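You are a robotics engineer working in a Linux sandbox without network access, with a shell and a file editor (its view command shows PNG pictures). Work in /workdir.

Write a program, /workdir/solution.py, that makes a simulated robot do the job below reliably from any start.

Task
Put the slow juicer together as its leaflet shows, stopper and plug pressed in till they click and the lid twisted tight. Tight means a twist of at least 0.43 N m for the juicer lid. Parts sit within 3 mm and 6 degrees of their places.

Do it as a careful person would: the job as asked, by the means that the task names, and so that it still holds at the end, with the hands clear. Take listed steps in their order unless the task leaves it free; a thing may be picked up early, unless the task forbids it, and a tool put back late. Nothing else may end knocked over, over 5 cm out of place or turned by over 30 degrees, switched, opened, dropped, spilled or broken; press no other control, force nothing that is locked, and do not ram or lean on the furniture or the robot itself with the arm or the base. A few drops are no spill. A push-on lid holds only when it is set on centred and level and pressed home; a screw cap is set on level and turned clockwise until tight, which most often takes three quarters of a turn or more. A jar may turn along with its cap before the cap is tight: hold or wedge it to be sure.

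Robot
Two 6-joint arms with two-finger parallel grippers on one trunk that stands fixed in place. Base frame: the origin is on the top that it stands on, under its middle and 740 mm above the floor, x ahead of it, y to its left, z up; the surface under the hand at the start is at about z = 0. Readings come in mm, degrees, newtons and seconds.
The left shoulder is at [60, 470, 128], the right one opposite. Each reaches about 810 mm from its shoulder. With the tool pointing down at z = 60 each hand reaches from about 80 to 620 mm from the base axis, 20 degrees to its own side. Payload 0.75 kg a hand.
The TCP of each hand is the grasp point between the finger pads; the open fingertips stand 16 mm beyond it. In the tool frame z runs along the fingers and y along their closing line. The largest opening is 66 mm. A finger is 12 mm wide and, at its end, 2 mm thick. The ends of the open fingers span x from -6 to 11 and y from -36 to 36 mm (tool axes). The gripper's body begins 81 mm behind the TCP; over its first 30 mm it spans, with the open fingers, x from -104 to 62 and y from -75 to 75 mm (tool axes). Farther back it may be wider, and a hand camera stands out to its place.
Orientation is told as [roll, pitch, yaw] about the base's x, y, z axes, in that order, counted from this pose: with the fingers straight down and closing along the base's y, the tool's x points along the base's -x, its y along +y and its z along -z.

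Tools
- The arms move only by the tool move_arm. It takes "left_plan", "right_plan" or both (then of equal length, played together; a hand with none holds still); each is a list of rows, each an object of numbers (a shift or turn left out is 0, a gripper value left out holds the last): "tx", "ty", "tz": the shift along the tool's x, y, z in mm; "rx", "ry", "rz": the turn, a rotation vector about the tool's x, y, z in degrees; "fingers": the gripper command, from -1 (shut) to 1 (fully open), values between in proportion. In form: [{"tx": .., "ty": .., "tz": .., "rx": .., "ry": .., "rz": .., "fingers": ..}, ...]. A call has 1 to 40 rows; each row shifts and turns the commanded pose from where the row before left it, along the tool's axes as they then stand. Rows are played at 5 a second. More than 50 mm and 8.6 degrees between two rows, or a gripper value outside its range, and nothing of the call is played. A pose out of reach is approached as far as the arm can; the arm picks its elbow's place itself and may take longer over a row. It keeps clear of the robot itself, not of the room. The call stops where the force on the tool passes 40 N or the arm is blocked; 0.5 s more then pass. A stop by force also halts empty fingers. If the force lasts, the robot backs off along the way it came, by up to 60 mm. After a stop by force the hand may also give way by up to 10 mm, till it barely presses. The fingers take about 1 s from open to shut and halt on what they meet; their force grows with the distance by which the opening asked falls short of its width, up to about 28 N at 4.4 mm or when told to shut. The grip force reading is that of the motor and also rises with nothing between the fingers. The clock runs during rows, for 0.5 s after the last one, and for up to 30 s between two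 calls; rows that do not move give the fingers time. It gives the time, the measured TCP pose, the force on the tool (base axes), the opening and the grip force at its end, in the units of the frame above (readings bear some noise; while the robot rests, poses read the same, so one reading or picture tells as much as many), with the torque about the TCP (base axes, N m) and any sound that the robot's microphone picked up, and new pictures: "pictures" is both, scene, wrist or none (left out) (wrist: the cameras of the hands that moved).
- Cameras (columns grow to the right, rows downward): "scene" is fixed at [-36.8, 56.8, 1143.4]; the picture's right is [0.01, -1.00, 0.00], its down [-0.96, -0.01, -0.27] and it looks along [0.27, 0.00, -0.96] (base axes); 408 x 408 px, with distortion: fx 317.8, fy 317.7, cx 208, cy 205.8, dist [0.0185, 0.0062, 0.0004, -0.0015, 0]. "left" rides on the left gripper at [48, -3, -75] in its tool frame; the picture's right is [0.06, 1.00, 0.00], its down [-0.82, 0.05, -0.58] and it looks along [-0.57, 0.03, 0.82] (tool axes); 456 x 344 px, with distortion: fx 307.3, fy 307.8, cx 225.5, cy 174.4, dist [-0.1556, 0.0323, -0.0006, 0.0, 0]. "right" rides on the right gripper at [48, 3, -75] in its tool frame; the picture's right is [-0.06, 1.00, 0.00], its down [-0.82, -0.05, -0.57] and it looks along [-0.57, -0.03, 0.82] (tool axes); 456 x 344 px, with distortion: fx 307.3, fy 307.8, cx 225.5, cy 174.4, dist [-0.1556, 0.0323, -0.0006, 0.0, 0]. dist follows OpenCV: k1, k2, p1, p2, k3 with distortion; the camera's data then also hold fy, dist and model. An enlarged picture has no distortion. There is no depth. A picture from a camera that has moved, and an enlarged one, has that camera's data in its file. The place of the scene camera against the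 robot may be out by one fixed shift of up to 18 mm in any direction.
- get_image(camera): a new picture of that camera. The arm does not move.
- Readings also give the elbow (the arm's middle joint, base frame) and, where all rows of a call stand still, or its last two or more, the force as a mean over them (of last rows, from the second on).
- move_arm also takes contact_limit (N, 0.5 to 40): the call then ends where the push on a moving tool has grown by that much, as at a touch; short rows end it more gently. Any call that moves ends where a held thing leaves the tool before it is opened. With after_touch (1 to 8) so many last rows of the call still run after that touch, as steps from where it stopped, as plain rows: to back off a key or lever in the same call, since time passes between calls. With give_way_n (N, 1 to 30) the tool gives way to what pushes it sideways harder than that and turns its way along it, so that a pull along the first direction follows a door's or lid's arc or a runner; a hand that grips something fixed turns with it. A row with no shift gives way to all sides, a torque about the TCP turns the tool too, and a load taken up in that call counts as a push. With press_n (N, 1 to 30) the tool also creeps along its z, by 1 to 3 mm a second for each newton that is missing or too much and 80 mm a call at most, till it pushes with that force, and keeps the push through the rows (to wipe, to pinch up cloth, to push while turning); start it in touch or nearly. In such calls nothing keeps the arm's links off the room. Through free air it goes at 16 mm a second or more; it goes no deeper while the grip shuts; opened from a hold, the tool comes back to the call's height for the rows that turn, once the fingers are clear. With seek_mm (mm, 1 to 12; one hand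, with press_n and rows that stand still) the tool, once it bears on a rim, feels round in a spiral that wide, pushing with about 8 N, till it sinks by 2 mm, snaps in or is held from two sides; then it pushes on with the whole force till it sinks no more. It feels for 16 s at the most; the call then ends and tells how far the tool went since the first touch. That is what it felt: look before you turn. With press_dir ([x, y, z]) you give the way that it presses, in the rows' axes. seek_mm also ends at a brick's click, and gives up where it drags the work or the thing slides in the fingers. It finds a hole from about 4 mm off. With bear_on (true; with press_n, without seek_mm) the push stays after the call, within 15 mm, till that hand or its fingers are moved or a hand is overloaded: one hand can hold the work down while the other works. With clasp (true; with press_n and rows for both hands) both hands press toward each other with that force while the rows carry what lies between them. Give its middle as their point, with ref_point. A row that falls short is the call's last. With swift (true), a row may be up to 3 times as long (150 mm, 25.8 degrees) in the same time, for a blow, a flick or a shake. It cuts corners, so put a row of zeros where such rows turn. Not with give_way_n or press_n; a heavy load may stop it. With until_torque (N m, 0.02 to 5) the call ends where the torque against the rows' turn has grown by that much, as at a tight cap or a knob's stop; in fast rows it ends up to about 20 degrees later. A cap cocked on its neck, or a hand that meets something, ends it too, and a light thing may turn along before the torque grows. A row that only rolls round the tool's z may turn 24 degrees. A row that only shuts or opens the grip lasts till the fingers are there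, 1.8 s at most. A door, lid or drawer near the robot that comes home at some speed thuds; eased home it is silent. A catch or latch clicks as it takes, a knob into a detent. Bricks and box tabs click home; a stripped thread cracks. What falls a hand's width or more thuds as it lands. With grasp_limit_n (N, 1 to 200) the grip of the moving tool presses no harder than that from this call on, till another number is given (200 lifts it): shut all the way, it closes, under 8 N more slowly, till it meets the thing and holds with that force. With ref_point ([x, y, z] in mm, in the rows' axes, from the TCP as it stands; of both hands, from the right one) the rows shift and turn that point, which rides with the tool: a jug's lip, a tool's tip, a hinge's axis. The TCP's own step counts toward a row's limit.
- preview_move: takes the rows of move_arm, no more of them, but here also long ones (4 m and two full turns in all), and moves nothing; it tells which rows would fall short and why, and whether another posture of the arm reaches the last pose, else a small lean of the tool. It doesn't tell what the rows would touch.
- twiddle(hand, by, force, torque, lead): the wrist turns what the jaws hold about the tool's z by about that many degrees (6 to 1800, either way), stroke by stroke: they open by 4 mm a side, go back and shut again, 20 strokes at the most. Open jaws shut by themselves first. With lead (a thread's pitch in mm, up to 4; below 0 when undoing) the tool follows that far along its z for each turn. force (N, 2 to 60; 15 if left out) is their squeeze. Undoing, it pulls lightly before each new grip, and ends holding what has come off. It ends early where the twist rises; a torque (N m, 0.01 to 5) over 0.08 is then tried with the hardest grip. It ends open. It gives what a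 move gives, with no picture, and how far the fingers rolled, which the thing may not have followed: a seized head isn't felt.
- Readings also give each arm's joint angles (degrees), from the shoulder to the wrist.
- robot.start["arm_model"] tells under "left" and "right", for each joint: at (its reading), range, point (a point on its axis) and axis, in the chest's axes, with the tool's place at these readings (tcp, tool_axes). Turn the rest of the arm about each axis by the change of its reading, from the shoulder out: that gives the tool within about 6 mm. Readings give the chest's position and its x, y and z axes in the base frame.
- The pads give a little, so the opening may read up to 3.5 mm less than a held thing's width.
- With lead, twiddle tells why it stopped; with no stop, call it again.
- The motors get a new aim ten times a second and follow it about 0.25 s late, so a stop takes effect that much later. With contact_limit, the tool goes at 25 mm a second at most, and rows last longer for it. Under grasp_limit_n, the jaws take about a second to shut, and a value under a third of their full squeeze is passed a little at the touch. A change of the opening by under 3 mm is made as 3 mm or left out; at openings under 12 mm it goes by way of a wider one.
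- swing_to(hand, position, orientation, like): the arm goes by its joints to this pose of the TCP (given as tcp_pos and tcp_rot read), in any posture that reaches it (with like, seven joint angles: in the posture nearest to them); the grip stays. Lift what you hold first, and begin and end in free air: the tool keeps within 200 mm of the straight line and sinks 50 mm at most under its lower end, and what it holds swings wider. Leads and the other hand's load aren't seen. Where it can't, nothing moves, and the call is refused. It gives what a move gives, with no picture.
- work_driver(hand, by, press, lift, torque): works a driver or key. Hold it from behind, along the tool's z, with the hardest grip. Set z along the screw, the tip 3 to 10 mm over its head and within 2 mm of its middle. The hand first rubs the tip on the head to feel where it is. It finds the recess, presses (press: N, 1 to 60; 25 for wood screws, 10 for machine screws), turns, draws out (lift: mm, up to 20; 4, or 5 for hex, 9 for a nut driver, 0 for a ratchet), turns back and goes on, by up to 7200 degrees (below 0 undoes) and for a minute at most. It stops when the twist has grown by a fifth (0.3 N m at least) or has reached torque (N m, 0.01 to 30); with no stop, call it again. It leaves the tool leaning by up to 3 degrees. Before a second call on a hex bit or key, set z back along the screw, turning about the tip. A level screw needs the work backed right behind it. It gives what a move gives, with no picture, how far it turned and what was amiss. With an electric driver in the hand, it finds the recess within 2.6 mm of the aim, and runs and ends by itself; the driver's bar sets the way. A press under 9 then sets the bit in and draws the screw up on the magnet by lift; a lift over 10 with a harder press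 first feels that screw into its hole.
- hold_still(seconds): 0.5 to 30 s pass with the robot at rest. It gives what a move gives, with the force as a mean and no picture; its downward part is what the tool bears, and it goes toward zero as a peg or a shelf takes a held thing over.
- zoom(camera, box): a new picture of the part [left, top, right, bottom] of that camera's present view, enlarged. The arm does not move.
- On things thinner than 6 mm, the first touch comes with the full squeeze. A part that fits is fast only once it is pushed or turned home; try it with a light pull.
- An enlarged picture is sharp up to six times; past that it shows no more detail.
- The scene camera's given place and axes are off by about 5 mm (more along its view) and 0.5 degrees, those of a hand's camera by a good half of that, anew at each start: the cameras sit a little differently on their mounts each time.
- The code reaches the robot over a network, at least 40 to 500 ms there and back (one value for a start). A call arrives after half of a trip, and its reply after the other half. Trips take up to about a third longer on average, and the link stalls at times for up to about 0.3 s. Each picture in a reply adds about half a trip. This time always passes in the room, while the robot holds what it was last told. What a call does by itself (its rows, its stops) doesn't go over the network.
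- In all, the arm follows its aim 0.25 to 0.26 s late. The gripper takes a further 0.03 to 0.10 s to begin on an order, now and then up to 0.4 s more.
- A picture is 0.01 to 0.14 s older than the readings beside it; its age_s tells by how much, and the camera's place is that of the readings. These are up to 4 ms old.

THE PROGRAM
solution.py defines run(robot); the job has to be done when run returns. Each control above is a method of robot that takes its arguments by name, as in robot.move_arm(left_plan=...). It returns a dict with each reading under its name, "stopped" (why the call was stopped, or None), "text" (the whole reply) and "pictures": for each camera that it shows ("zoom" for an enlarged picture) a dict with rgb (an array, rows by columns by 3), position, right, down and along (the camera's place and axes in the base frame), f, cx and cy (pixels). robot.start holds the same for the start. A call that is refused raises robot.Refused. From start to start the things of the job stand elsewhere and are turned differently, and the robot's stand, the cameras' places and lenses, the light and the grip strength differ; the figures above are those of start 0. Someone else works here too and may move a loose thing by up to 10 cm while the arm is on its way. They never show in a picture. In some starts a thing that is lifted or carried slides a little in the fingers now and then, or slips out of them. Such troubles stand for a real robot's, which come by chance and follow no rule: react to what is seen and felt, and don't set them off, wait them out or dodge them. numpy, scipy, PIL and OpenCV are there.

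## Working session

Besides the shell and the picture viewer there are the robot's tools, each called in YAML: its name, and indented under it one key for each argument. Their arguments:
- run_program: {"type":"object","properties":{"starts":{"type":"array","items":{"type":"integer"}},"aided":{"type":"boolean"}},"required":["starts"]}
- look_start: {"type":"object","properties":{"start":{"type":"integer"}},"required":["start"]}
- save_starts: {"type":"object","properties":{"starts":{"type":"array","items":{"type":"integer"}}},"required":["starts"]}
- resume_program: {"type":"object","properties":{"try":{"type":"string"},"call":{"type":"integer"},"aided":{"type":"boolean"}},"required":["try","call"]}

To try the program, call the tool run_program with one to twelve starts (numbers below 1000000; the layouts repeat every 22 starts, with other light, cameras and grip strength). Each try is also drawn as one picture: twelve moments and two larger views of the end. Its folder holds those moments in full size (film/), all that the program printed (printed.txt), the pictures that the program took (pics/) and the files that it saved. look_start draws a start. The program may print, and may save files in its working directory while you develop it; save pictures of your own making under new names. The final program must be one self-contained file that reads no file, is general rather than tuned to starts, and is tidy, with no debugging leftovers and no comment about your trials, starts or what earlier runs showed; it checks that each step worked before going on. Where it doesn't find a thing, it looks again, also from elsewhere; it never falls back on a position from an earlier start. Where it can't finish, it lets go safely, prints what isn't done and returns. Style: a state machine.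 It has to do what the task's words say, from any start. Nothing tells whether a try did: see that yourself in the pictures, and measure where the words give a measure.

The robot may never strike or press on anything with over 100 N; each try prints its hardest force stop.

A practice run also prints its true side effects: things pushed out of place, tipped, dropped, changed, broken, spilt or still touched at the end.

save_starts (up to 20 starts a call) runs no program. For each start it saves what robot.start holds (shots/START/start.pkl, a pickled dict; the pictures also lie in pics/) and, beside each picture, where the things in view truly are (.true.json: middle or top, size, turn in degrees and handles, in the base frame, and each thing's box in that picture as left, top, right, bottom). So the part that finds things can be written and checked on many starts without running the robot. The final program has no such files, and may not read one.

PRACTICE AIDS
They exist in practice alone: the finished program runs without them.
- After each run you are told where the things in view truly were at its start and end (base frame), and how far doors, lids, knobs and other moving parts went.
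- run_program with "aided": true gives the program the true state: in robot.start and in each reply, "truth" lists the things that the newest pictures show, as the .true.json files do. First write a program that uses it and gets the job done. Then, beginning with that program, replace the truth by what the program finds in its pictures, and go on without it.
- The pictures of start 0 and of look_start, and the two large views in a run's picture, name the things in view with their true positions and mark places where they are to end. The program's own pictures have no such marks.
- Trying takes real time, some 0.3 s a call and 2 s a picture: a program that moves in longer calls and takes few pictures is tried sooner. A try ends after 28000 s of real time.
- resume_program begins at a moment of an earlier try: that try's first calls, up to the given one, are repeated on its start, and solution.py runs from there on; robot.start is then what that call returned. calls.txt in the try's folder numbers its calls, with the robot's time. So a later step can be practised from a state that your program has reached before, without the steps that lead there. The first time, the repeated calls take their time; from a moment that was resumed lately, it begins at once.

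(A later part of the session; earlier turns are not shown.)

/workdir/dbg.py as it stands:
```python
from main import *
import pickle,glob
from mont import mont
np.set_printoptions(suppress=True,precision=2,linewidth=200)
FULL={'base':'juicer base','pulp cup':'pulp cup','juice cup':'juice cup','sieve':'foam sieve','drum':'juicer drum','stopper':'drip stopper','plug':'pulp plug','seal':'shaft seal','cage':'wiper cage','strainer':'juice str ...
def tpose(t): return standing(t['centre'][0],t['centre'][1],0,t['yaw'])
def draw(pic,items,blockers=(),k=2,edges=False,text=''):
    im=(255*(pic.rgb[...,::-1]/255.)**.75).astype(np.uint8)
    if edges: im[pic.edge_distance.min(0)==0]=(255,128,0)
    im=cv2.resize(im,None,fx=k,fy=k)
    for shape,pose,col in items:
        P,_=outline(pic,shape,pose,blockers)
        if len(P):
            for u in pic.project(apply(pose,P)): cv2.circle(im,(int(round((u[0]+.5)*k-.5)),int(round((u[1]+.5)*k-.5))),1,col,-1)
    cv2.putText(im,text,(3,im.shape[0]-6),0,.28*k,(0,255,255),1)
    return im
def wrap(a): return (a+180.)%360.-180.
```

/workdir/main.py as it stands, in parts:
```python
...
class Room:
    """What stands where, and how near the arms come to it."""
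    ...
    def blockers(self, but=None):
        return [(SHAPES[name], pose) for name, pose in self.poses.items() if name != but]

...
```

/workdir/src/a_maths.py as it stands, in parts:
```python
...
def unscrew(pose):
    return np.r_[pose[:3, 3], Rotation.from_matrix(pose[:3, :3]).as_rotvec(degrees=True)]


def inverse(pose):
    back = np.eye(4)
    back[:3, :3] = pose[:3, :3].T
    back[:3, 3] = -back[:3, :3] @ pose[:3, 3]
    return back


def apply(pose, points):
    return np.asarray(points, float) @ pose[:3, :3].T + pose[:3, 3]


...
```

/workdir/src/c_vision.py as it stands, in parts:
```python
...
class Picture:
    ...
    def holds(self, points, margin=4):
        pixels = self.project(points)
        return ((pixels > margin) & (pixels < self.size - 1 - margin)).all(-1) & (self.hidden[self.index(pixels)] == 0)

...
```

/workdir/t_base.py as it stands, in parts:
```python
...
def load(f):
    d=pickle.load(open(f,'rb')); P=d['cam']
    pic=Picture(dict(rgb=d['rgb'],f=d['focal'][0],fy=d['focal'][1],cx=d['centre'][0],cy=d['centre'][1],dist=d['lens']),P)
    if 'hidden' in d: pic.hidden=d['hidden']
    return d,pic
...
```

View /workdir/tmp/m1.jpg

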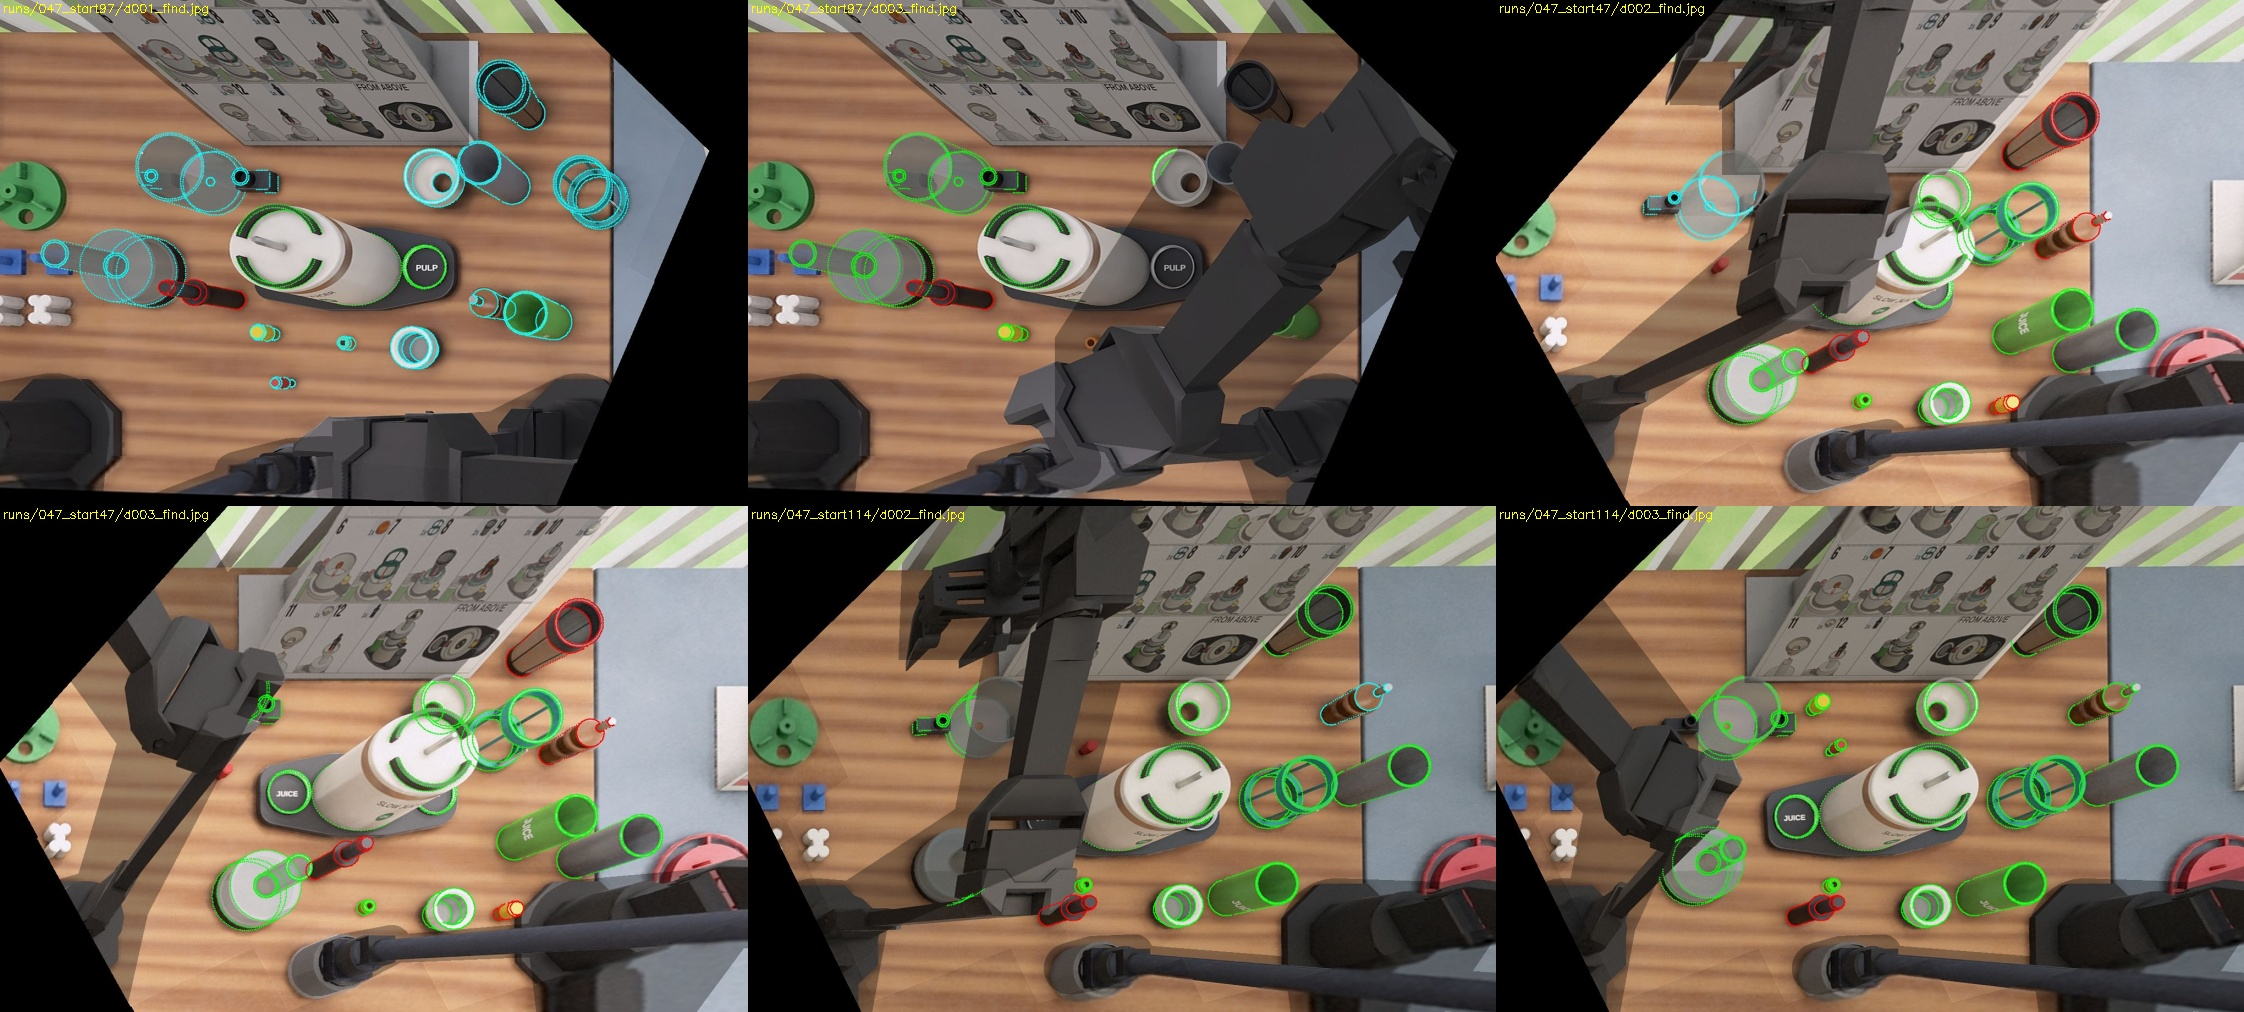

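```bash
cd /workdir && cat src/c_vision.py | sed -n 1,220p
```

```text
# ---------------------------------------------------------------- pictures

def camera_pose(shot):
    pose = shift(*shot["position"])
    left, _, right = np.linalg.svd(np.array([shot["right"], shot["down"], shot["along"]], float).T)
    pose[:3, :3] = left @ right
    return pose


class Picture:
    """A camera picture with the camera's pose, its edges by direction and its colours."""

    BINS = 12

    def __init__(self, shot, pose=None, blockers=()):
        self.rgb = shot["rgb"]
        self.pose = camera_pose(shot) if pose is None else pose
        self.focal = np.array([shot["f"], shot.get("fy") or shot["f"]], float)
        self.centre = np.array([shot["cx"], shot["cy"]], float)
        self.lens = shot.get("dist")
        self.size = np.array(self.rgb.shape[1::-1])
        self.blockers = list(blockers)
        self.hidden = np.zeros(self.rgb.shape[:2], np.uint8)
        self.plain = cv2.GaussianBlur(self.rgb.astype(np.float32) / 255, (0, 0), 0.9)
        self.linear = cv2.GaussianBlur((self.rgb.astype(np.float32) / 255) ** 2, (0, 0), 0.8)
        self.edge_distance = self.find_edges()

    def find_edges(self):
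        """For each direction, how far every pixel is from an edge that runs this way."""
        soft = cv2.GaussianBlur(np.sqrt(self.plain + 0.03), (0, 0), 0.7)
        dx, dy = cv2.Sobel(soft, -1, 1, 0), cv2.Sobel(soft, -1, 0, 1)
        xx, xy, yy = (dx * dx).sum(2), (dx * dy).sum(2), (dy * dy).sum(2)
        angle = 0.5 * np.arctan2(2 * xy, xx - yy)
        size = 1000 * np.sqrt((xx + yy + np.hypot(xx - yy, 2 * xy)) / 2)
        floor = float(np.clip(1.8 * np.median(size), 35, 70))
        edges = cv2.Canny((size * np.cos(angle)).astype(np.int16), (size * np.sin(angle)).astype(np.int16),
                          floor, 1.7 * floor, L2gradient=True) > 0
        maps = []
        for k in range(self.BINS):
            along = np.abs((angle / np.pi * self.BINS - k + self.BINS / 2) % self.BINS - self.BINS / 2) < 1.1
            maps.append(cv2.distanceTransform((~(edges & along)).astype(np.uint8), cv2.DIST_L2, 3))
        return np.minimum(np.array(maps), 60).astype(np.float16)

    def project(self, points):
        local = (np.asarray(points, float) - self.pose[:3, 3]) @ self.pose[:3, :3]
        flat = np.clip(local[..., :2] / np.maximum(local[..., 2:], 1e-3), -12, 12)
        if self.lens is not None:
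            (k1, k2, p1, p2, k3), flat = self.lens, np.clip(flat, -1.6, 1.6)
            x, y, rr = flat[..., 0], flat[..., 1], (flat ** 2).sum(-1)
            gain = 1 + rr * (k1 + rr * (k2 + rr * k3))
            flat = np.stack([x * gain + 2 * p1 * x * y + p2 * (rr + 2 * x * x),
                             y * gain + 2 * p2 * x * y + p1 * (rr + 2 * y * y)], -1)
        return flat * self.focal + self.centre

    def normals(self, points, tangents):
        along = unit(self.project(points + 0.1 * tangents) - self.project(points))
        return np.c_[along[:, 1], -along[:, 0]]

    def scale(self, point):
        """Pixels per mm at this point."""
        return self.focal[0] / max(norm(point - self.pose[:3, 3]), 1.0)

    def hide(self, corners):
        """Leaves out what lies behind the body with these corners."""
        cv2.fillConvexPoly(self.hidden, cv2.convexHull(self.project(corners).astype(np.int32)), 1)

    def holds(self, points, margin=4):
        pixels = self.project(points)
        return ((pixels > margin) & (pixels < self.size - 1 - margin)).all(-1) & (self.hidden[self.index(pixels)] == 0)

    def sees(self, points, blockers):
        """Which points lie in the picture with nothing known between them and the camera."""
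        seen = self.holds(points)
        rays = self.pose[:3, 3] - points
        length, rays = norm(rays), unit(rays)
        for shape, pose in [*blockers, *self.blockers]:
            middle = apply(pose, (0, 0, shape.height / 2)) - points
            nearest = (middle * rays).sum(1)
            near = seen & (norm(middle - nearest[:, None] * rays) < shape.bound) & (nearest > -shape.bound)
            if near.any():
                steps = np.maximum(nearest[near] - shape.bound, 0.8)[:, None] + np.arange(0, 2 * shape.bound, 1.5)
                back = np.linalg.inv(pose)
                path = apply(back, points[near])[:, None] + steps[..., None] * (rays[near] @ back[:3, :3].T)[:, None]
                seen[near] = ~(shape.blocks(path) & (steps < length[near, None] - 15)).any(1)
        return seen

    def index(self, pixels):
        column, row = np.moveaxis(np.clip(pixels + 0.5, 0, self.size - 1).astype(np.int32), -1, 0)
        return row, column

    def nearness(self, pixels, normals, tolerance):
        """From 1 on an edge of the right direction down to 0 far from any."""
        bins = np.round(np.arctan2(normals[:, 1], normals[:, 0]) / np.pi * self.BINS).astype(int) % self.BINS
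        distance = self.edge_distance[(bins, *self.index(pixels))].astype(np.float32)
        return 1 / (1 + (distance / tolerance) ** 2)

    def edge_offsets(self, pixels, normals, reach):
        """The way along each normal to the best edge within reach, and whether there is one."""
        steps = np.arange(-reach - 1, reach + 1.01, 0.5)
        spots = (pixels[:, None] + steps[:, None] * normals[:, None]).astype(np.float32)
        profile = cv2.remap(self.linear, spots, None, cv2.INTER_LINEAR, borderMode=cv2.BORDER_REPLICATE)
        slope, steps = norm(profile[:, 2:] - profile[:, :-2]), steps[1:-1]
        contrast = slope / (profile[:, 1:-1].mean(2) + 0.01) ** 0.75
        peaks = np.zeros_like(slope)
        peaks[:, 1:-1] = contrast[:, 1:-1] * ((slope[:, 1:-1] >= slope[:, 2:]) & (slope[:, 1:-1] > slope[:, :-2]))
        best = np.clip(np.argmax(np.sqrt(peaks) * np.exp(-(steps / reach) ** 2), 1), 1, len(steps) - 2)
        each = np.arange(len(pixels))
        before, top, after = (slope[each, best + k] for k in (-1, 0, 1))
        fine = np.clip(0.25 * (before - after) / (before - 2 * top + after - 1e-9), -0.25, 0.25)
        return steps[best] + fine, peaks[each, best] > 0.035


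@dataclass
class Fit:
    pose: np.ndarray
    support: float = 0.0
    seen: float = 0.0
    merit: float = -1.0
    information: np.ndarray = None


def moved(pose, frame, step):
    return frame @ screw(step) @ inverse(frame) @ pose


def pixel_rates(picture, points, frame):
    """Pixels of the points, and how they change with each shift and turn in this frame."""
    pixels = picture.project(points)
    moves = [np.broadcast_to(frame[:3, k], points.shape) for k in range(3)]
    moves += [np.radians(np.cross(frame[:3, k], points - frame[:3, 3])) for k in range(3)]
    return pixels, np.array([(picture.project(points + 0.01 * move) - pixels) / 0.01 for move in moves])


def outline(picture, shape, pose, blockers):
    """The shape's edge points and tangents that show in the picture, in the shape's frame."""
    points, tangents = shape.edges(apply(np.linalg.inv(pose), picture.pose[:3, 3]))
    seen = picture.sees(apply(pose, points), [(shape, pose), *blockers])
    return points[seen], tangents[seen]


def refine(pictures, shape, guess, frame, spread, step, blockers):
    """Least squares on the nearest edges, starting from a step away from the guess."""
    loose = 1 / np.maximum(spread, 1e-3) ** 2
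    step = step.copy()
    for reach in (3.5, 2.5, 2, 1.5, 1.5):
        pose = moved(guess, frame, step)
        if reach > 2:
            outlines = [outline(picture, shape, pose, blockers) for picture in pictures]
        information, pull, hits = np.zeros((6, 6)), np.zeros(6), []
        for picture, (points, tangents) in zip(pictures, outlines):
            if len(points) < 8:
                continue
            points = apply(pose, points)
            normals = picture.normals(points, tangents @ pose[:3, :3].T)
            pixels, rates = pixel_rates(picture, points, frame @ shift(*step[:3]))
            offsets, found = picture.edge_offsets(pixels, normals, reach)
            rates = (rates * normals).sum(2)
            noise = math.hypot(0.3, 0.12 * picture.scale(points.mean(0)))
            weight = found / (1 + (offsets / max(noise, reach / 3.5)) ** 2) / noise ** 2 / 4
            information += (rates * weight) @ rates.T
            pull += (rates * weight) @ offsets
            hits.append(picture.nearness(pixels, normals, 1.0 + noise))
        if not hits:
            return Fit(guess)
        step += np.linalg.solve(information + np.diag(loose), pull - loose * step)
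    hits = np.concatenate(hits)
    merit = hits.mean() * len(hits) / (len(hits) + 15) - 0.004 * (loose * step ** 2).sum()
    return Fit(moved(guess, frame, step), float(np.mean(hits > 0.5)), len(hits) / len(shape.points), merit, information)


def fit(pictures, shape, guess, spread, frame=None, blockers=(), tries=3):
    """The pose near the guess that best explains the pictures' edges.

    spread is the guess's uncertainty: three shifts and three turns in frame (the guess's own if left out).
    """
    frame = guess if frame is None else frame
    spread = np.array(spread, float)
    random = np.random.default_rng(0)
    views = []
    for picture in pictures:
        points, tangents = outline(picture, shape, guess, blockers)
        if len(points) >= 8:
            every = 1 + len(points) // 130
            points = apply(guess, points[::every])
            views.append((picture, picture.normals(points, tangents[::every] @ guess[:3, :3].T),
                          *pixel_rates(picture, points, frame)))
    if not views:
        return Fit(guess)
    across = np.concatenate([(rates * normals).sum(2) for _, normals, _, rates in views], 1)
    metric = across @ across.T / across.shape[1]

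    def scores(steps, tolerance):
        near = [picture.nearness(pixels + np.tensordot(steps, rates, 1), normals, tolerance)
                for picture, normals, pixels, rates in views]
        return np.concatenate(near, 1).mean(1) - 0.004 * ((steps / np.maximum(spread, 1e-3)) ** 2).sum(1)

    def apart(steps, step):
        return np.sqrt((((steps - step) @ metric) * (steps - step)).sum(-1))

    width = math.sqrt(np.diag(metric) @ spread ** 2)
    steps = random.normal(size=(6000, 6)) * spread * 1.2
    steps[0] = 0
    tolerance = max(1.5, width / 7)
    while True:
        ranked, leaders = steps[np.argsort(-scores(steps, tolerance))[:600]], []
        while len(ranked) and len(leaders) < (12 if tolerance > 1.5 else tries):
            leaders.append(ranked[0])
            ranked = ranked[apart(ranked, ranked[0]) > 1.2 * tolerance]
        if tolerance <= 1.5:
            break
        scatter = np.linalg.inv(metric / (0.8 * tolerance) ** 2 + np.diag(2 / np.maximum(spread, 1e-4) ** 2))
        jitter = random.normal(size=(200, 6)) @ np.linalg.cholesky(scatter).T
        steps = (np.array(leaders)[:, None] + jitter).reshape(-1, 6)
        tolerance = max(1.5, tolerance * 0.6)
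    return max((refine(pictures, shape, guess, frame, spread, step, blockers) for step in leaders),
               key=lambda found: found.merit)
```

```bash
cd /workdir && cat src/f_parts.py
```

```text
# ---------------------------------------------------------------- parts and grasps

@dataclass
class Part:
    """Where a part belongs and how the fingers take it."""

    name: str
    parent: str             # what it is seated on
    x: float                # its seat in the parent's frame
    z: float
    entry: float            # how far it is lowered from where it first meets what is there
    offset: float           # from its axis to the middle of what the fingers take
    width: float            # of what the fingers take
    tips: float             # height of the fingertips on it
    squashes: tuple = (1,)  # the shares of its width that the grip may leave it
    squeeze: float = 200
    drop: float = 0.0       # how far above the seat it is let go
    spare: float = 16.0     # by how much the fingers open wider than what they take
    depth: float = 0.0      # how much farther the fingers reach along the tool

    @property
    def shape(self):
        return SHAPES[self.name]

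    @property
    def opening(self):
        return min(66.0, self.width + self.spare)

    def grasp(self, turn, lean, side):
        """The tool's pose in the part's frame; it leans about the closing line."""
        tips = shift(0, side * self.offset, self.tips + 6 * abs(math.sin(math.radians(lean))))
        depth = self.depth + 3 * (abs(lean) > 60)
        return spin(2, turn) @ tips @ spin(1, -lean) @ TOOL_DOWN @ shift(*depth * UP - FINGERTIPS)

    def holds(self):
        """The ways to take the part when it has toppled. The auger would swing if it were held by its pin."""
        across = [replace(self, offset=0, **BODY_HOLDS[self.name])] if self.name in BODY_HOLDS else []
        return across + [self] * (self.name != "auger")


PARTS = [
    Part("pulp cup", "base", Base.RING_X, Base.TRAY, 5, 34.3, 3, 54),
    Part("juice cup", "base", -Base.RING_X, Base.TRAY, 5, 34.3, 3, 54),
    Part("sieve", "juice cup", 0, 56, 7, 32.1, 10, 17, (0.63, 0.66, 0.7, 0.75), drop=7),
    Part("drum", "base", 0, Base.DECK, 34, 56.1, 4, 30),
    Part("stopper", "drum", Drum.JUICE_X, 14, 9, 0, 20, 12, (0.93,)),
    Part("plug", "drum", Drum.PULP_X, 14, 9, 0, 28, 12, (0.93,)),
    Part("seal", "base", 0, 110, 10, 0, 24, 1.5, (0.81,), 6, drop=22),
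    Part("cage", "base", 0, 110, 45, 45.25, 4.5, 47.5, spare=11),
    Part("strainer", "base", 0, 110, 55, 39.25, 4.5, 59.5),
    Part("auger", "base", 0, 120, 52, 0, 13.5, 58),
    Part("lid", "base", 0, 145.3, 9, 0, 43.4, 69, drop=3),
    Part("hopper", "base", 0, 225, 12, 45.75, 4.5, 27),
    Part("pusher", "base", 0, 194.3, 66, 0, 24.6, 60),
]
# How the fingers take a toppled part across its body.
BODY_HOLDS = {"auger": {"width": 50, "tips": 31, "depth": 4}, "pusher": {"width": 34, "tips": 22},
              "stopper": {"tips": 9}, "plug": {"tips": 9}, "strainer": {"width": 58, "tips": 1},
              "sieve": {"width": 56, "tips": 2}, "seal": {"tips": -2.5}}
BUNGS = ("stopper", "plug")
STANDING_FREE = ("pulp cup", "juice cup", "sieve")
BACK = shift(0, 0, -55)
LEANS = [0] + [side * lean for lean in (10, 20, 30, 40, 50, 60, 75, 90, 105, 120, 135, 150) for side in (1, -1)]
TURNS = np.arange(0, 360, 15.0)


@dataclass
class Move:
    """One carry of a part, to its seat or to a free spot of the table."""

    part: Part
    arm: Arm
    grasp: np.ndarray       # the tool in the part's frame
    source: np.ndarray
    target: np.ndarray
    to_seat: bool
    cost: float
    touch_up: bool = False  # the part stands in its seat under a spout and is only shifted a little
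    holding: bool = False
    setbacks: int = 0

    @property
    def entry(self):
        return self.part.entry if self.to_seat and not self.touch_up else 1.0

    @property
    def foot(self):
        """The middle of the part's underside, in the tool frame."""
        return inverse(self.grasp)[:3, 3]

    def tool(self, height=0.0):
        """The tool's pose with the part so far above its target."""
        return shift(0, 0, height) @ self.target @ self.grasp

    def height(self):
        return -self.arm.miss(self.tool(), self.foot)[2]


def awkwardness(room, arm, part, pose, rise, limit):
    """How ill a tool pose suits the arm, with the ways up and back from it, and how little room the hand has."""
    path = []
    for stop in (pose, shift(0, 0, rise) @ pose, pose @ BACK):
        path.append(arm.reach(stop, 3))
        if path[-1] is None:
            return np.inf
    _, _, elbow, roll, pitch, twist = np.abs(path).T
    cost = ((max(0, 40 - elbow.min()) / 14) ** 2 + (max(0, 60 - elbow[0]) / 18) ** 2 + (roll.max() / 60) ** 2
            + (twist.max() / 200) ** 2 + (max(0, twist.max() - 148) / 12) ** 2
            + (max(0, 35 - pitch.min()) / 10) ** 2 + (max(0, pitch.max() - 108) / 7) ** 2)
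    if part.name in (*BUNGS, "seal") and pose[2, 3] > Base.DECK:
        cost += (max(0, 68 - elbow[0]) / 8) ** 2
    gap = room.clearance(arm, path, hand_points(part.opening), part.name) if cost < limit else -np.inf
    return cost + 3 * (max(0, 14 - gap) / 10) ** 2 + 8 * max(0, 1.5 - gap)


def best_turn(room, arm, part, place, grasp, rise, limit=45.0):
    """The cost and pose of the turn about the part's own axis at which a grasp suits this place best."""
    best, lying = (np.inf, place), 45 < tilt(place) < 135
    if lying:
        place = place @ spin(2, bearing(place[2, :2]))
    for turn in (0,) if part.shape.keyed else (0, 180) if lying else TURNS:
        turned = place @ spin(2, turn)
        cost = awkwardness(room, arm, part, turned @ grasp, rise, min(limit, best[0]))
        if cost < min(limit, best[0]):
            best = cost, turned
    return best


def plan_move(room, arms, part, source, target, to_seat, limit=20.0):
    """The move whose arm and grasp suit both the place where the part is and its target, or None."""
    best, least = None, (tilt(source) + tilt(target)) / 2
    for lean, arm, side, turn in itertools.product(LEANS, arms, (1, -1) if part.offset else (1,),
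                                                   TURNS if part.shape.keyed else (0,)):
        grasp, cost = part.grasp(turn, lean, side), ((abs(lean) - least) / 20) ** 2
        if cost >= limit or abs(lean) > 60 and (part.offset or least < 60):
            continue
        picking, taken = best_turn(room, arm, part, source, grasp, 30, limit - cost)
        if cost + picking < limit:
            rise = part.entry + 22 if to_seat else 28
            putting, put = best_turn(room, arm, part, target, grasp, rise, limit - cost - picking)
            if cost + picking + putting < limit:
                limit = cost + picking + putting
                best = Move(part, arm, grasp, taken, put, to_seat, limit)
    return best


def free_spots(room, part, near):
    """Places on the table with room for the part and the fingers, well apart, the nearest to a point first."""
    spots = table_points((130, -400), (580, 330), 20)
    gaps = np.min([room.gaps(spots + (0, 0, z), part.name, table=False) for z in (8, 45)], axis=0)
    spots = spots[gaps > part.shape.bound + 20]
    while len(spots):
        spot = spots[np.argmin(norm(spots[:, :2] - near[:2]))]
        spots = spots[norm(spots - spot) > 45]
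        yield standing(*spot, bearing(room.poses["base"][:, 0]))


def plan(room, arms, part):
    """The part's next move: to its seat, or first to a spot where it stands better for that; None if there is none."""
    source, seat = room.poses[part.name], shift(0, 0, part.drop) @ room.seat(part)
    toppled = tilt(source) > 45
    best = None if toppled else plan_move(room, arms, part, source, seat, True)
    hold, limit = part.holds()[-1] if toppled else part, best.cost - 6 if best else 36.0
    for spot in itertools.islice(free_spots(room, part, (source + seat)[:3, 3] / 2), 24 * (tilt(source) < 115)):
        if limit < 4:
            break
        onward = plan_move(room, arms, part, spot, seat, True, min(limit, 20))
        move = onward and plan_move(room, arms, hold, source, spot, False, min(limit - onward.cost, 24))
        if move:
            best, limit = move, move.cost + onward.cost - 4
    if toppled:
        return plan_laying(room, arms, part, source, 2 * best.cost - 12 if best else 40.0) or best
    return best


def plan_laying(room, arms, part, source, limit):
    """The move that lays a toppled part on its side such that it can then be stood up, or None."""
    best, holds = None, part.holds()[:None if tilt(source) < 115 else 1]
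    rest = min(part.shape.rests(), key=lambda pose: abs(tilt(pose) - 90))
    rest = shift(*apply(rest, (0, 0, part.shape.height / 2)) * (-1, -1, 0)) @ rest
    for spot in itertools.islice(free_spots(room, part, np.array([380, -400 if source[1, 3] < 0 else 300])), 10):
        for yaw in range(0, 360, 30) if limit > 4 else ():
            lying = spot @ spin(2, yaw) @ rest
            onward = plan_move(room, arms, part.holds()[-1], lying, spot, False, min(limit, 20) / 2)
            for hold in holds if onward else ():
                move = plan_move(room, arms, hold, source, lying, False, limit - 2 * onward.cost)
                if move:
                    best, limit = move, move.cost + 2 * onward.cost - 2
    return best


# ---------------------------------------------------------------- calibration

ERROR_SPREAD = np.array([0.6, 0.6, 0.6, 3, 3, 3, 8, 8, 4, 0.5, 0.5, 0.5, 2.5, 2.5, 2.5, 0.4, 0.4, 0.4])


def viewpoint(arm, point, turn, pitch, roll, distance):
    """The tool pose from which the hand's camera looks at a point; turn counts from the arm's own bearing."""
    heading = bearing(point - arm.shoulder[:3, 3])
    pose = spin(2, heading) @ spin(1, -pitch) @ spin(0, roll) @ spin(2, turn) @ TOOL_DOWN
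    camera = pose @ arm.mount
    pose[:3, 3] = point - distance * camera[:3, 2] - camera[:3, 3]
    return pose


def adjust(arm, base, base_spread, sightings):
    """Fits the arm's errors and the base's place to sightings (joints, base in the camera, weight)."""
    def placed(values):
        return base @ standing(values[18], values[19], 0, values[20])

    def misses(values):
        arm.calibrate(values[:18])
        out = [values / np.r_[ERROR_SPREAD, base_spread]]
        for joints, seen, weight in sightings:
            miss = weight @ unscrew(inverse(arm.camera(joints) @ seen) @ placed(values))
            out.append(miss / (1 + miss @ miss / 40) ** 0.35)
        return np.concatenate(out)

    values = least_squares(misses, np.r_[arm.errors, 0, 0, 0], x_scale=np.r_[ERROR_SPREAD, base_spread]).x
    arm.calibrate(values[:18])
    return placed(values)


def sighting(joints, picture, found):
    doubt = np.linalg.inv(found.information + 1e-3 * np.eye(6)) + np.diag([0.25, 0.25, 0.25, 0.08, 0.08, 0.08]) ** 2
    return joints, inverse(picture.pose) @ found.pose, np.linalg.cholesky(np.linalg.inv(doubt)).T
```

```bash
cd /workdir && cat src/d_arm.py
```

```text
# ---------------------------------------------------------------- arms

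class Trouble(Exception):
    """A step did not work; the remedy is the state to go on with, where the step knows one."""

    def __init__(self, complaint, remedy=None):
        super().__init__(complaint)
        self.remedy = remedy


JOINT_AXES = (2, 1, 1, 2, 1, 2)
LINKS = (shift(), shift(), shift(60, 0, 300), shift(0, 0, 300), shift(), shift())
HAND = 199.7
LOWEST = np.array([-170, -98, 21, -100, 14, -168.0])
HIGHEST = np.array([170, 65, 168, 100, 122, 168.0])
STIFFNESS = np.radians([43, 265, 227, 10.4, 37, 10.4]) * 1000    # N mm per degree
FINGERTIPS = np.array([2.5, 0.0, 16.0])
ROW_KEYS = ("tx", "ty", "tz", "rx", "ry", "rz")


def chain(joints):
    """The frames of the six joints and of the tool, from the shoulder."""
    frames = [np.eye(4)]
    for link, axis, angle in zip(LINKS, JOINT_AXES, joints):
        frames.append(frames[-1] @ link @ spin(axis, angle))
    return frames[1:] + [frames[-1] @ shift(0, 0, HAND)]


def solve(pose):
    """The elbow-up joint angles for a tool pose from the shoulder; a pose too far away stretches the arm."""
    x, y, z = pose[:3, 3] - HAND * pose[:3, 2]
    reach, upper = math.hypot(x, y), math.hypot(60, 300)
    span = max(math.hypot(reach, z), 10.0)
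    fold = math.acos(min(1.0, (upper ** 2 + span ** 2 - 300 ** 2) / (2 * upper * span)))
    rise = math.atan2(reach, z) - fold
    forearm = math.degrees(math.atan2(reach - upper * math.sin(rise), z - upper * math.cos(rise)))
    waist, shoulder = bearing((x, y)), math.degrees(rise - math.atan2(60, 300))
    wrist = (spin(2, waist) @ spin(1, forearm)).T @ pose
    return np.array([waist, shoulder, forearm - shoulder, bearing(wrist[:2, 2]), tilt(wrist),
                     bearing((-wrist[2, 0], wrist[2, 1]))])


class Arm:
    """One arm: its calibrated kinematics, and moves that allow for the sag and friction of its joints."""

    def __init__(self, robot, side):
        self.robot, self.side = robot, side
        self.outward = 1 if side == "left" else -1
        self.shoulder = shift(60, 470 * self.outward, 128)
        self.sounds = ""
        self.calibrate(np.zeros(18))
        self.note(robot.start)
        self.mount = inverse(self.reading) @ camera_pose(robot.start["pictures"][side])
        self.lose_track()

    def calibrate(self, errors):
        """Takes the errors of the six joints, of the arm's stand and of the camera's mount."""
        self.errors = np.array(errors)
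        self.stand = self.shoulder @ screw(errors[6:12])
        self.mount_error = screw(errors[12:])

    def note(self, reply):
        turn = Rotation.from_euler("xyz", reply[f"{self.side}_tcp_rot"], degrees=True).as_rotvec(degrees=True)
        self.reading = screw(np.r_[reply[f"{self.side}_tcp_pos"], turn]) @ TOOL_DOWN
        self.joints = solve(inverse(self.shoulder) @ self.reading)
        self.opening = reply[f"{self.side}_opening"]
        self.sounds += str(reply.get("heard") or "")
        self.reply = reply

    @property
    def empty(self):
        return self.opening < 0.8

    def frames(self, joints):
        return [self.stand @ frame for frame in chain(joints + self.errors[:6])]

    def tool(self, joints=None):
        return self.stand @ chain((self.joints if joints is None else joints) + self.errors[:6])[-1]

    def camera(self, joints=None):
        return self.tool(joints) @ self.mount @ self.mount_error

    def reach(self, pose, spare=0.0):
        """The joint readings at which the tool truly has this pose, or None."""
        joints = solve(inverse(self.stand) @ pose) - self.errors[:6]
        return joints if ((joints > LOWEST + spare) & (joints < HIGHEST - spare)).all() else None

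    def look(self):
        shot = self.robot.get_image(camera=self.side)["pictures"][self.side]
        return Picture(shot, self.camera(), [(Fingers(self.opening), self.tool())])

    @staticmethod
    def trailing(joints):
        """How far each joint rests from its command through weight, and through friction against its motion."""
        reach = norm(chain(joints)[3][:2, 3])
        return (np.array([0, 0.65 - 0.0036 * reach, -0.1, 0, 0, 0]),
                np.array([0.13, 0.45 + 0.0014 * reach, 0.45, 0.1, 0.2, 0.1]))

    def order(self, joints):
        """The pose to command so that the joints come to rest at these readings."""
        sag, friction = self.trailing(joints)
        return self.shoulder @ chain(joints + sag + friction * self.slack + self.trim)[-1]

    def pushing(self, point):
        """The force with which the shoulder, beyond its friction, pushes down at a point that rides with the tool."""
        lead = self.aim + self.trim - self.joints + self.trailing(self.aim)[1] * (self.slack - 1)
        return lead[1] * STIFFNESS[1] / norm((apply(self.tool(), point) - self.stand[:3, 3])[:2])

    def lose_track(self):
        self.aim, self.slack, self.trim = self.joints, np.zeros(6), np.zeros(6)
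        self.command, self.exact = self.reading, False

    def synchronise(self):
        """Makes the commanded pose known again, if a call has changed it by itself."""
        if self.exact:
            return
        self.lose_track()
        pose = self.order(self.aim)
        turn = Rotation.from_matrix((pose @ TOOL_DOWN)[:3, :3]).as_euler("xyz", degrees=True)
        with contextlib.suppress(self.robot.Refused):
            self.note(self.robot.swing_to(hand=self.side, position=pose[:3, 3].tolist(), orientation=turn.tolist(),
                                          like=list(self.reply[f"{self.side}_joint angles"])))
            self.command, self.exact = pose, True

    def play(self, rows, **options):
        for first in range(0, len(rows), 40):
            self.note(self.robot.move_arm(**{f"{self.side}_plan": rows[first:first + 40]}, **options))
            astray = first + 40 >= len(rows) and self.exact and norm((self.reading - self.command)[:3, 3]) > 45
            if self.reply["stopped"] or "short by" in self.reply["text"] or astray:
                self.lose_track()
                raise Trouble(f"the {self.side} arm {self.reply['stopped'] or 'falls short'}")

    def rows(self, path, stride=48.0):
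        """One row or more for each of these joint readings."""
        rows = []
        for joints in path:
            self.slack = np.clip(self.slack + (joints - self.aim) / (0.06, 0.5, 0.2, 0.2, 0.2, 0.2), -1, 1)
            self.aim, first, last = joints, self.command, self.order(joints)
            step = unscrew(inverse(first) @ last)
            count = 1 + int(max(norm(step[:3]) / stride, norm(step[3:]) / 8.3))
            for k in range(count):
                pose = between(first, last, (k + 1) / count)
                rows.append(dict(zip(ROW_KEYS, unscrew(inverse(self.command) @ pose).tolist())))
                self.command = pose
        return rows

    def follow(self, path, opening=None):
        rows = self.rows(path) + [{}]
        if opening is not None:
            rows[0]["fingers"] = opening / 33 - 1
        self.play(rows)

    def slide(self, pose, step=12.0, opening=None):
        """Moves straight to a pose, in rows of so many mm."""
        if self.reach(pose, -4) is None:
            raise Trouble(f"the {self.side} arm does not reach there")
        first = self.tool(self.aim)
        way = unscrew(inverse(first) @ pose)
        count = 1 + int(max(norm(way[:3]), 4 * norm(way[3:])) / step)
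        self.follow([solve(inverse(self.stand) @ between(first, pose, (k + 1) / count)) - self.errors[:6]
                     for k in range(count)], opening)

    def correct(self, pose):
        """Slides to a pose from where the tool really is, so that the joints' trailing so far is made up for."""
        self.trim += self.aim - self.joints
        self.aim = self.joints
        self.slide(pose, 4)

    def miss(self, pose, point):
        """The way from a point that rides with the tool to its place at this pose."""
        return apply(pose, point) - apply(self.tool(), point)

    def nudge(self, point, miss):
        """Adds a small level correction by the waist and wrist, whose friction is least."""
        share = np.array([1, 0, 0, 0.5, 1, 0])
        rates = np.array([self.miss(self.tool(self.joints + step), point) for step in np.diag(share)])[:, :2]
        step = 0.8 * share * (rates @ np.linalg.solve(rates.T @ rates + 0.3 * np.eye(2), miss[:2]))
        self.slack = np.clip(self.slack + step / (0.08, 1, 1, 0.3, 0.3, 1), -1, 1)
        self.trim += step

    def settle(self, pose, point, tolerance=0.5):
        """Brings a point that rides with the tool straight over or under its place at this pose."""
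        for _ in range(7):
            if norm(self.miss(pose, point)[:2]) < tolerance:
                break
            self.nudge(point, self.miss(pose, point))
            self.follow([self.aim])

    def sink(self, pose, point, stride=3.5, near=0.0, widest=np.inf):
        """Lowers the tool to a pose in short steps and returns the height left.

        It ends early where the tool bears on something, merely stalls if it is that near, or the fingers are spread.
        """
        steered, stalled = np.zeros(2), 0.0
        for _ in range(40):
            miss = self.miss(pose, point)
            if miss[2] > -0.7 or self.opening > widest:
                break
            wanted = steered + miss[:2]
            wanted *= 5 / max(5.0, norm(wanted))
            self.nudge(point, wanted - steered)
            steered, step = wanted, min(stride, max(1.5, 0.3 - miss[2]))
            self.slide(shift(0, 0, (apply(self.tool(self.aim), point) - apply(pose, point))[2] - step) @ pose, 2.5)
            stalled = stalled + step if self.miss(pose, point)[2] - miss[2] < 0.4 * step else 0.0
            if self.pushing(point) > 6 and stalled or stalled > (4 if -miss[2] < near else 10):
                break
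        return -self.miss(pose, point)[2]

    def line_up(self, pose, point, clear, tolerance):
        """Comes from at least 11 mm higher to a clear height straight above a pose."""
        self.correct(shift(0, 0, clear + 7) @ pose)
        self.sink(shift(0, 0, clear) @ pose, point)
        self.settle(pose, point, tolerance)

    def come_down(self, pose, point, clear, tolerance, near=0.0):
        self.line_up(pose, point, clear, tolerance)
        return self.sink(pose, point, near=near)

    def rise(self, height):
        self.aim, self.trim = self.joints, np.zeros(6)
        self.slide(shift(0, 0, height) @ self.tool(), 5)

    def bear_down(self, pose, point, force):
        """Holds the tool over a pose at its present height, and pushes straight down at a point that rides with it."""
        pose = shift(0, 0, -self.miss(pose, point)[2]) @ pose
        aim = self.reach(pose, -4)
        if aim is None:
            raise Trouble(f"the {self.side} arm does not reach there")
        self.trim = np.array([frame[:3, axis] @ np.cross(apply(pose, point) - frame[:3, 3], -force * UP)
                              for frame, axis in zip(self.frames(aim), JOINT_AXES)]) / STIFFNESS
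        self.aim, self.slack = aim, np.clip(self.trim / 0.2, -1, 1)
        self.play(self.rows([aim], 5) + [{}, {}])

    def press(self, force):
        """Lets the arm's own control push straight down with this force for a while."""
        down = self.tool()[:3, :3].T @ -UP
        self.note(self.robot.move_arm(**{f"{self.side}_plan": [{}] * 12}, press_n=force, press_dir=down.tolist()))
        self.lose_track()

    def roll(self, angle):
        """Turns the last joint; returns the torque against a clockwise turn, seen from above."""
        count = 1 + int(abs(angle) / 8)
        self.follow([self.aim + (0, 0, 0, 0, 0, angle * (k + 1) / count) for k in range(count)])
        return self.reply[f"{self.side}_wrist_torque"][2]

    def grip(self, opening, force=200):
        """Sets the fingers to an opening, or shuts them with a limited force."""
        self.play([{"fingers": opening / 33 - 1}] + [{}] * 4, grasp_limit_n=force)
```

```bash
cd /workdir && cat t_base.py | head -30; cat > tmp/t_fb.py <<'E'
import sys; sys.path.insert(0,'/workdir')
from t_base import *
import glob
for f in sorted(glob.glob('runs/047_start*/f*.pkl')):
    r=load(f)
    pic,room=r[0],r[1]
    base=room.poses['base']
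    found = fit([pic], SHAPES["base"], base, (40, 40, 0, 0, 0, 6), blockers=room.blockers("base"))
    way = unscrew(inverse(base) @ found.pose)
    print(f,'sup %.2f seen %.2f'%(found.support,found.seen),np.round(way[[0,1,5]],1),'view %.2f'%pic.holds(apply(base,SHAPES['base'].skin)).mean())
E
python tmp/t_fb.py
```

```text
from dbg import *
import glob,sys,time
def load(f):
    d=pickle.load(open(f,'rb')); P=d['cam']
    pic=Picture(dict(rgb=d['rgb'],f=d['focal'][0],fy=d['focal'][1],cx=d['centre'][0],cy=d['centre'][1],dist=d['lens']),P)
    if 'hidden' in d: pic.hidden=d['hidden']
    return d,pic
if __name__=='__main__':
  rng=np.random.default_rng(0); seen=set()
  for f in sorted(glob.glob('runs/02[4-8]*/f*.pkl')):
    d,pic=load(f); key=(f.split('/')[1],len(d['seated']))
    if key in seen or pic.size[0]<600: continue
    seen.add(key); out=[]
    for mag in(0,4,20,70):
        B=d['poses']['base']; a=rng.uniform(0,6.3); G=shift(mag*np.cos(a),mag*np.sin(a))@B@spin(2,rng.normal()*min(mag,10)/2); ch=G@inverse(B)
        bl=[(SHAPES[n],ch@p if n in d['seated'] else p) for n,p in d['poses'].items() if n!='base']
        s=fit([pic],SHAPES['base'],G,(.5,.5,0,0,0,.3),blockers=bl); m=fit([pic],SHAPES['base'],G,(40,40,0,0,0,6),blockers=bl)
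        e=unscrew(inverse(B)@m.pose); out.append('%d: s%.2f m%.2f seen%.2f e(%.1f %.1f %.1f)'%(mag,s.support,m.support,m.seen,e[0],e[1],e[5]))
    print(key,' | '.join(out),flush=True)Traceback (most recent call last):
  File "/workdir/tmp/t_fb.py", line 7, in <module>
    base=room.poses['base']
         ^^^^^^^^^^
AttributeError: 'Picture' object has no attribute 'poses'. Did you mean: 'pose'?
```

```bash
cd /workdir && cat > tmp/t_fb.py <<'E'
import sys; sys.path.insert(0,'/workdir')
from t_base import *
import glob
for f in sorted(glob.glob('runs/047_start*/f*.pkl')):
    d,pic=load(f); room=Room(); room.poses=d['poses']
    base=room.poses['base']
    found = fit([pic], SHAPES["base"], base, (40, 40, 0, 0, 0, 6), blockers=room.blockers("base"))
    way = unscrew(inverse(base) @ found.pose)
    print(f[9:],'sup %.2f seen %.2f'%(found.support,found.seen),np.round(way[[0,1,5]],1),'view %.2f'%pic.holds(apply(base,SHAPES['base'].points)).mean(), np.round(np.diag(found.information)[[0,1,5]]**-.5,2))
E
python tmp/t_fb.py
```

```text
start112/f001.pkl sup 0.74 seen 0.66 [-0.4 -0.2 -0.6] view 0.97 [0.06 0.05 0.04]
start112/f002.pkl sup 0.71 seen 0.66 [-0.3 -0.1 -1.1] view 0.97 [0.06 0.05 0.04]
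start112/f003.pkl sup 0.75 seen 0.66 [-0.2 -0.2 -0.6] view 0.97 [0.06 0.05 0.04]
start112/f004.pkl sup 0.71 seen 0.66 [-0.3 -0.1 -1.1] view 0.97 [0.06 0.05 0.04]
start112/f005.pkl sup 0.75 seen 0.66 [-0.8 -0.7 -0. ] view 0.97 [0.07 0.06 0.04]
start112/f006.pkl sup 0.73 seen 0.66 [-1.2 -1.1  0.1] view 0.97 [0.07 0.06 0.04]
start114/f001.pkl sup 0.86 seen 0.62 [0. 0. 0.] view 1.00 [0.05 0.04 0.03]
start114/f002.pkl sup 0.88 seen 0.40 [ 0.  -0.1 -4.3] view 0.73 [0.06 0.05 0.07]
start114/f003.pkl sup 0.86 seen 0.62 [-0.  0.  0.] view 1.00 [0.05 0.04 0.03]
start114/f004.pkl sup 0.86 seen 0.62 [0. 0. 0.] view 1.00 [0.05 0.04 0.03]
start114/f005.pkl sup 0.87 seen 0.39 [-0.1  0.1 -1.2] view 0.72 [0.06 0.05 0.08]
start114/f006.pkl sup 0.86 seen 0.62 [-0.  0.  0.] view 1.00 [0.05 0.04 0.03]
start118/f001.pkl sup 0.85 seen 0.67 [ 0.  -0.1 -0.1] view 0.98 [0.04 0.04 0.03]
start118/f002.pkl sup 0.82 seen 0.68 [-0.1 -0.1  1.2] view 0.98 [0.05 0.04 0.04]
start118/f003.pkl sup 0.84 seen 0.68 [ 0.  -0.1 -0.1] view 0.98 [0.04 0.04 0.03]
start118/f004.pkl sup 0.85 seen 0.68 [ 0.  -0.1 -0.1] view 0.98 [0.04 0.04 0.03]
start118/f005.pkl sup 0.84 seen 0.67 [0. 0. 0.] view 0.98 [0.04 0.04 0.03]
start118/f006.pkl sup 0.84 seen 0.67 [-0.  -0.1 -0.1] view 0.98 [0.04 0.04 0.03]
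start133/f001.pkl sup 0.84 seen 0.66 [ 0.  0. -0.] view 1.00 [0.05 0.04 0.03]
start133/f002.pkl sup 0.84 seen 0.66 [ 0.  0. -0.] view 1.00 [0.05 0.04 0.03]
start133/f003.pkl sup 0.84 seen 0.66 [ 0.  0. -0.] view 1.00 [0.05 0.04 0.03]
start133/f004.pkl sup 0.85 seen 0.66 [ 0.  0. -0.] view 1.00 [0.05 0.04 0.03]
start133/f005.pkl sup 0.84 seen 0.66 [ 0. -0. -0.] view 1.00 [0.05 0.04 0.03]
start133/f006.pkl sup 0.84 seen 0.66 [ 0.  0. -0.] view 1.00 [0.05 0.04 0.03]
start47/f001.pkl sup 0.80 seen 0.65 [-0.   0.  -0.4] view 1.00 [0.05 0.04 0.05]
start47/f002.pkl sup 0.88 seen 0.37 [0.1 0.1 0.6] view 0.64 [0.06 0.05 0.05]
start47/f003.pkl sup 0.87 seen 0.65 [0.1 0.2 0.4] view 1.00 [0.05 0.04 0.03]
start47/f004.pkl sup 0.80 seen 0.65 [ 0.2  0.2 -1.1] view 1.00 [0.05 0.04 0.04]
start47/f005.pkl sup 0.87 seen 0.35 [-0.   0.2 -0.5] view 0.61 [0.07 0.05 0.05]
start47/f006.pkl sup 0.82 seen 0.65 [ 0.2  0.3 -0.7] view 1.00 [0.05 0.04 0.03]
start97/f001.pkl sup 0.90 seen 0.57 [-0.  0.  0.] view 1.00 [0.05 0.04 0.03]
start97/f002.pkl sup 0.81 seen 0.23 [-0.2  0.2 -0.1] view 0.27 [0.08 0.07 0.03]
start97/f003.pkl sup 0.94 seen 0.32 [0.1 0.  0.8] view 0.71 [0.06 0.05 0.14]
start97/f004.pkl sup 0.90 seen 0.57 [-0. -0.  0.] view 1.00 [0.05 0.04 0.03]
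start97/f005.pkl sup 0.83 seen 0.24 [-0.2 -0.1  0.1] view 0.28 [0.08 0.07 0.03]
start97/f006.pkl sup 0.95 seen 0.32 [ 0.1  0.  -0.2] view 0.72 [0.06 0.05 1.18]
```

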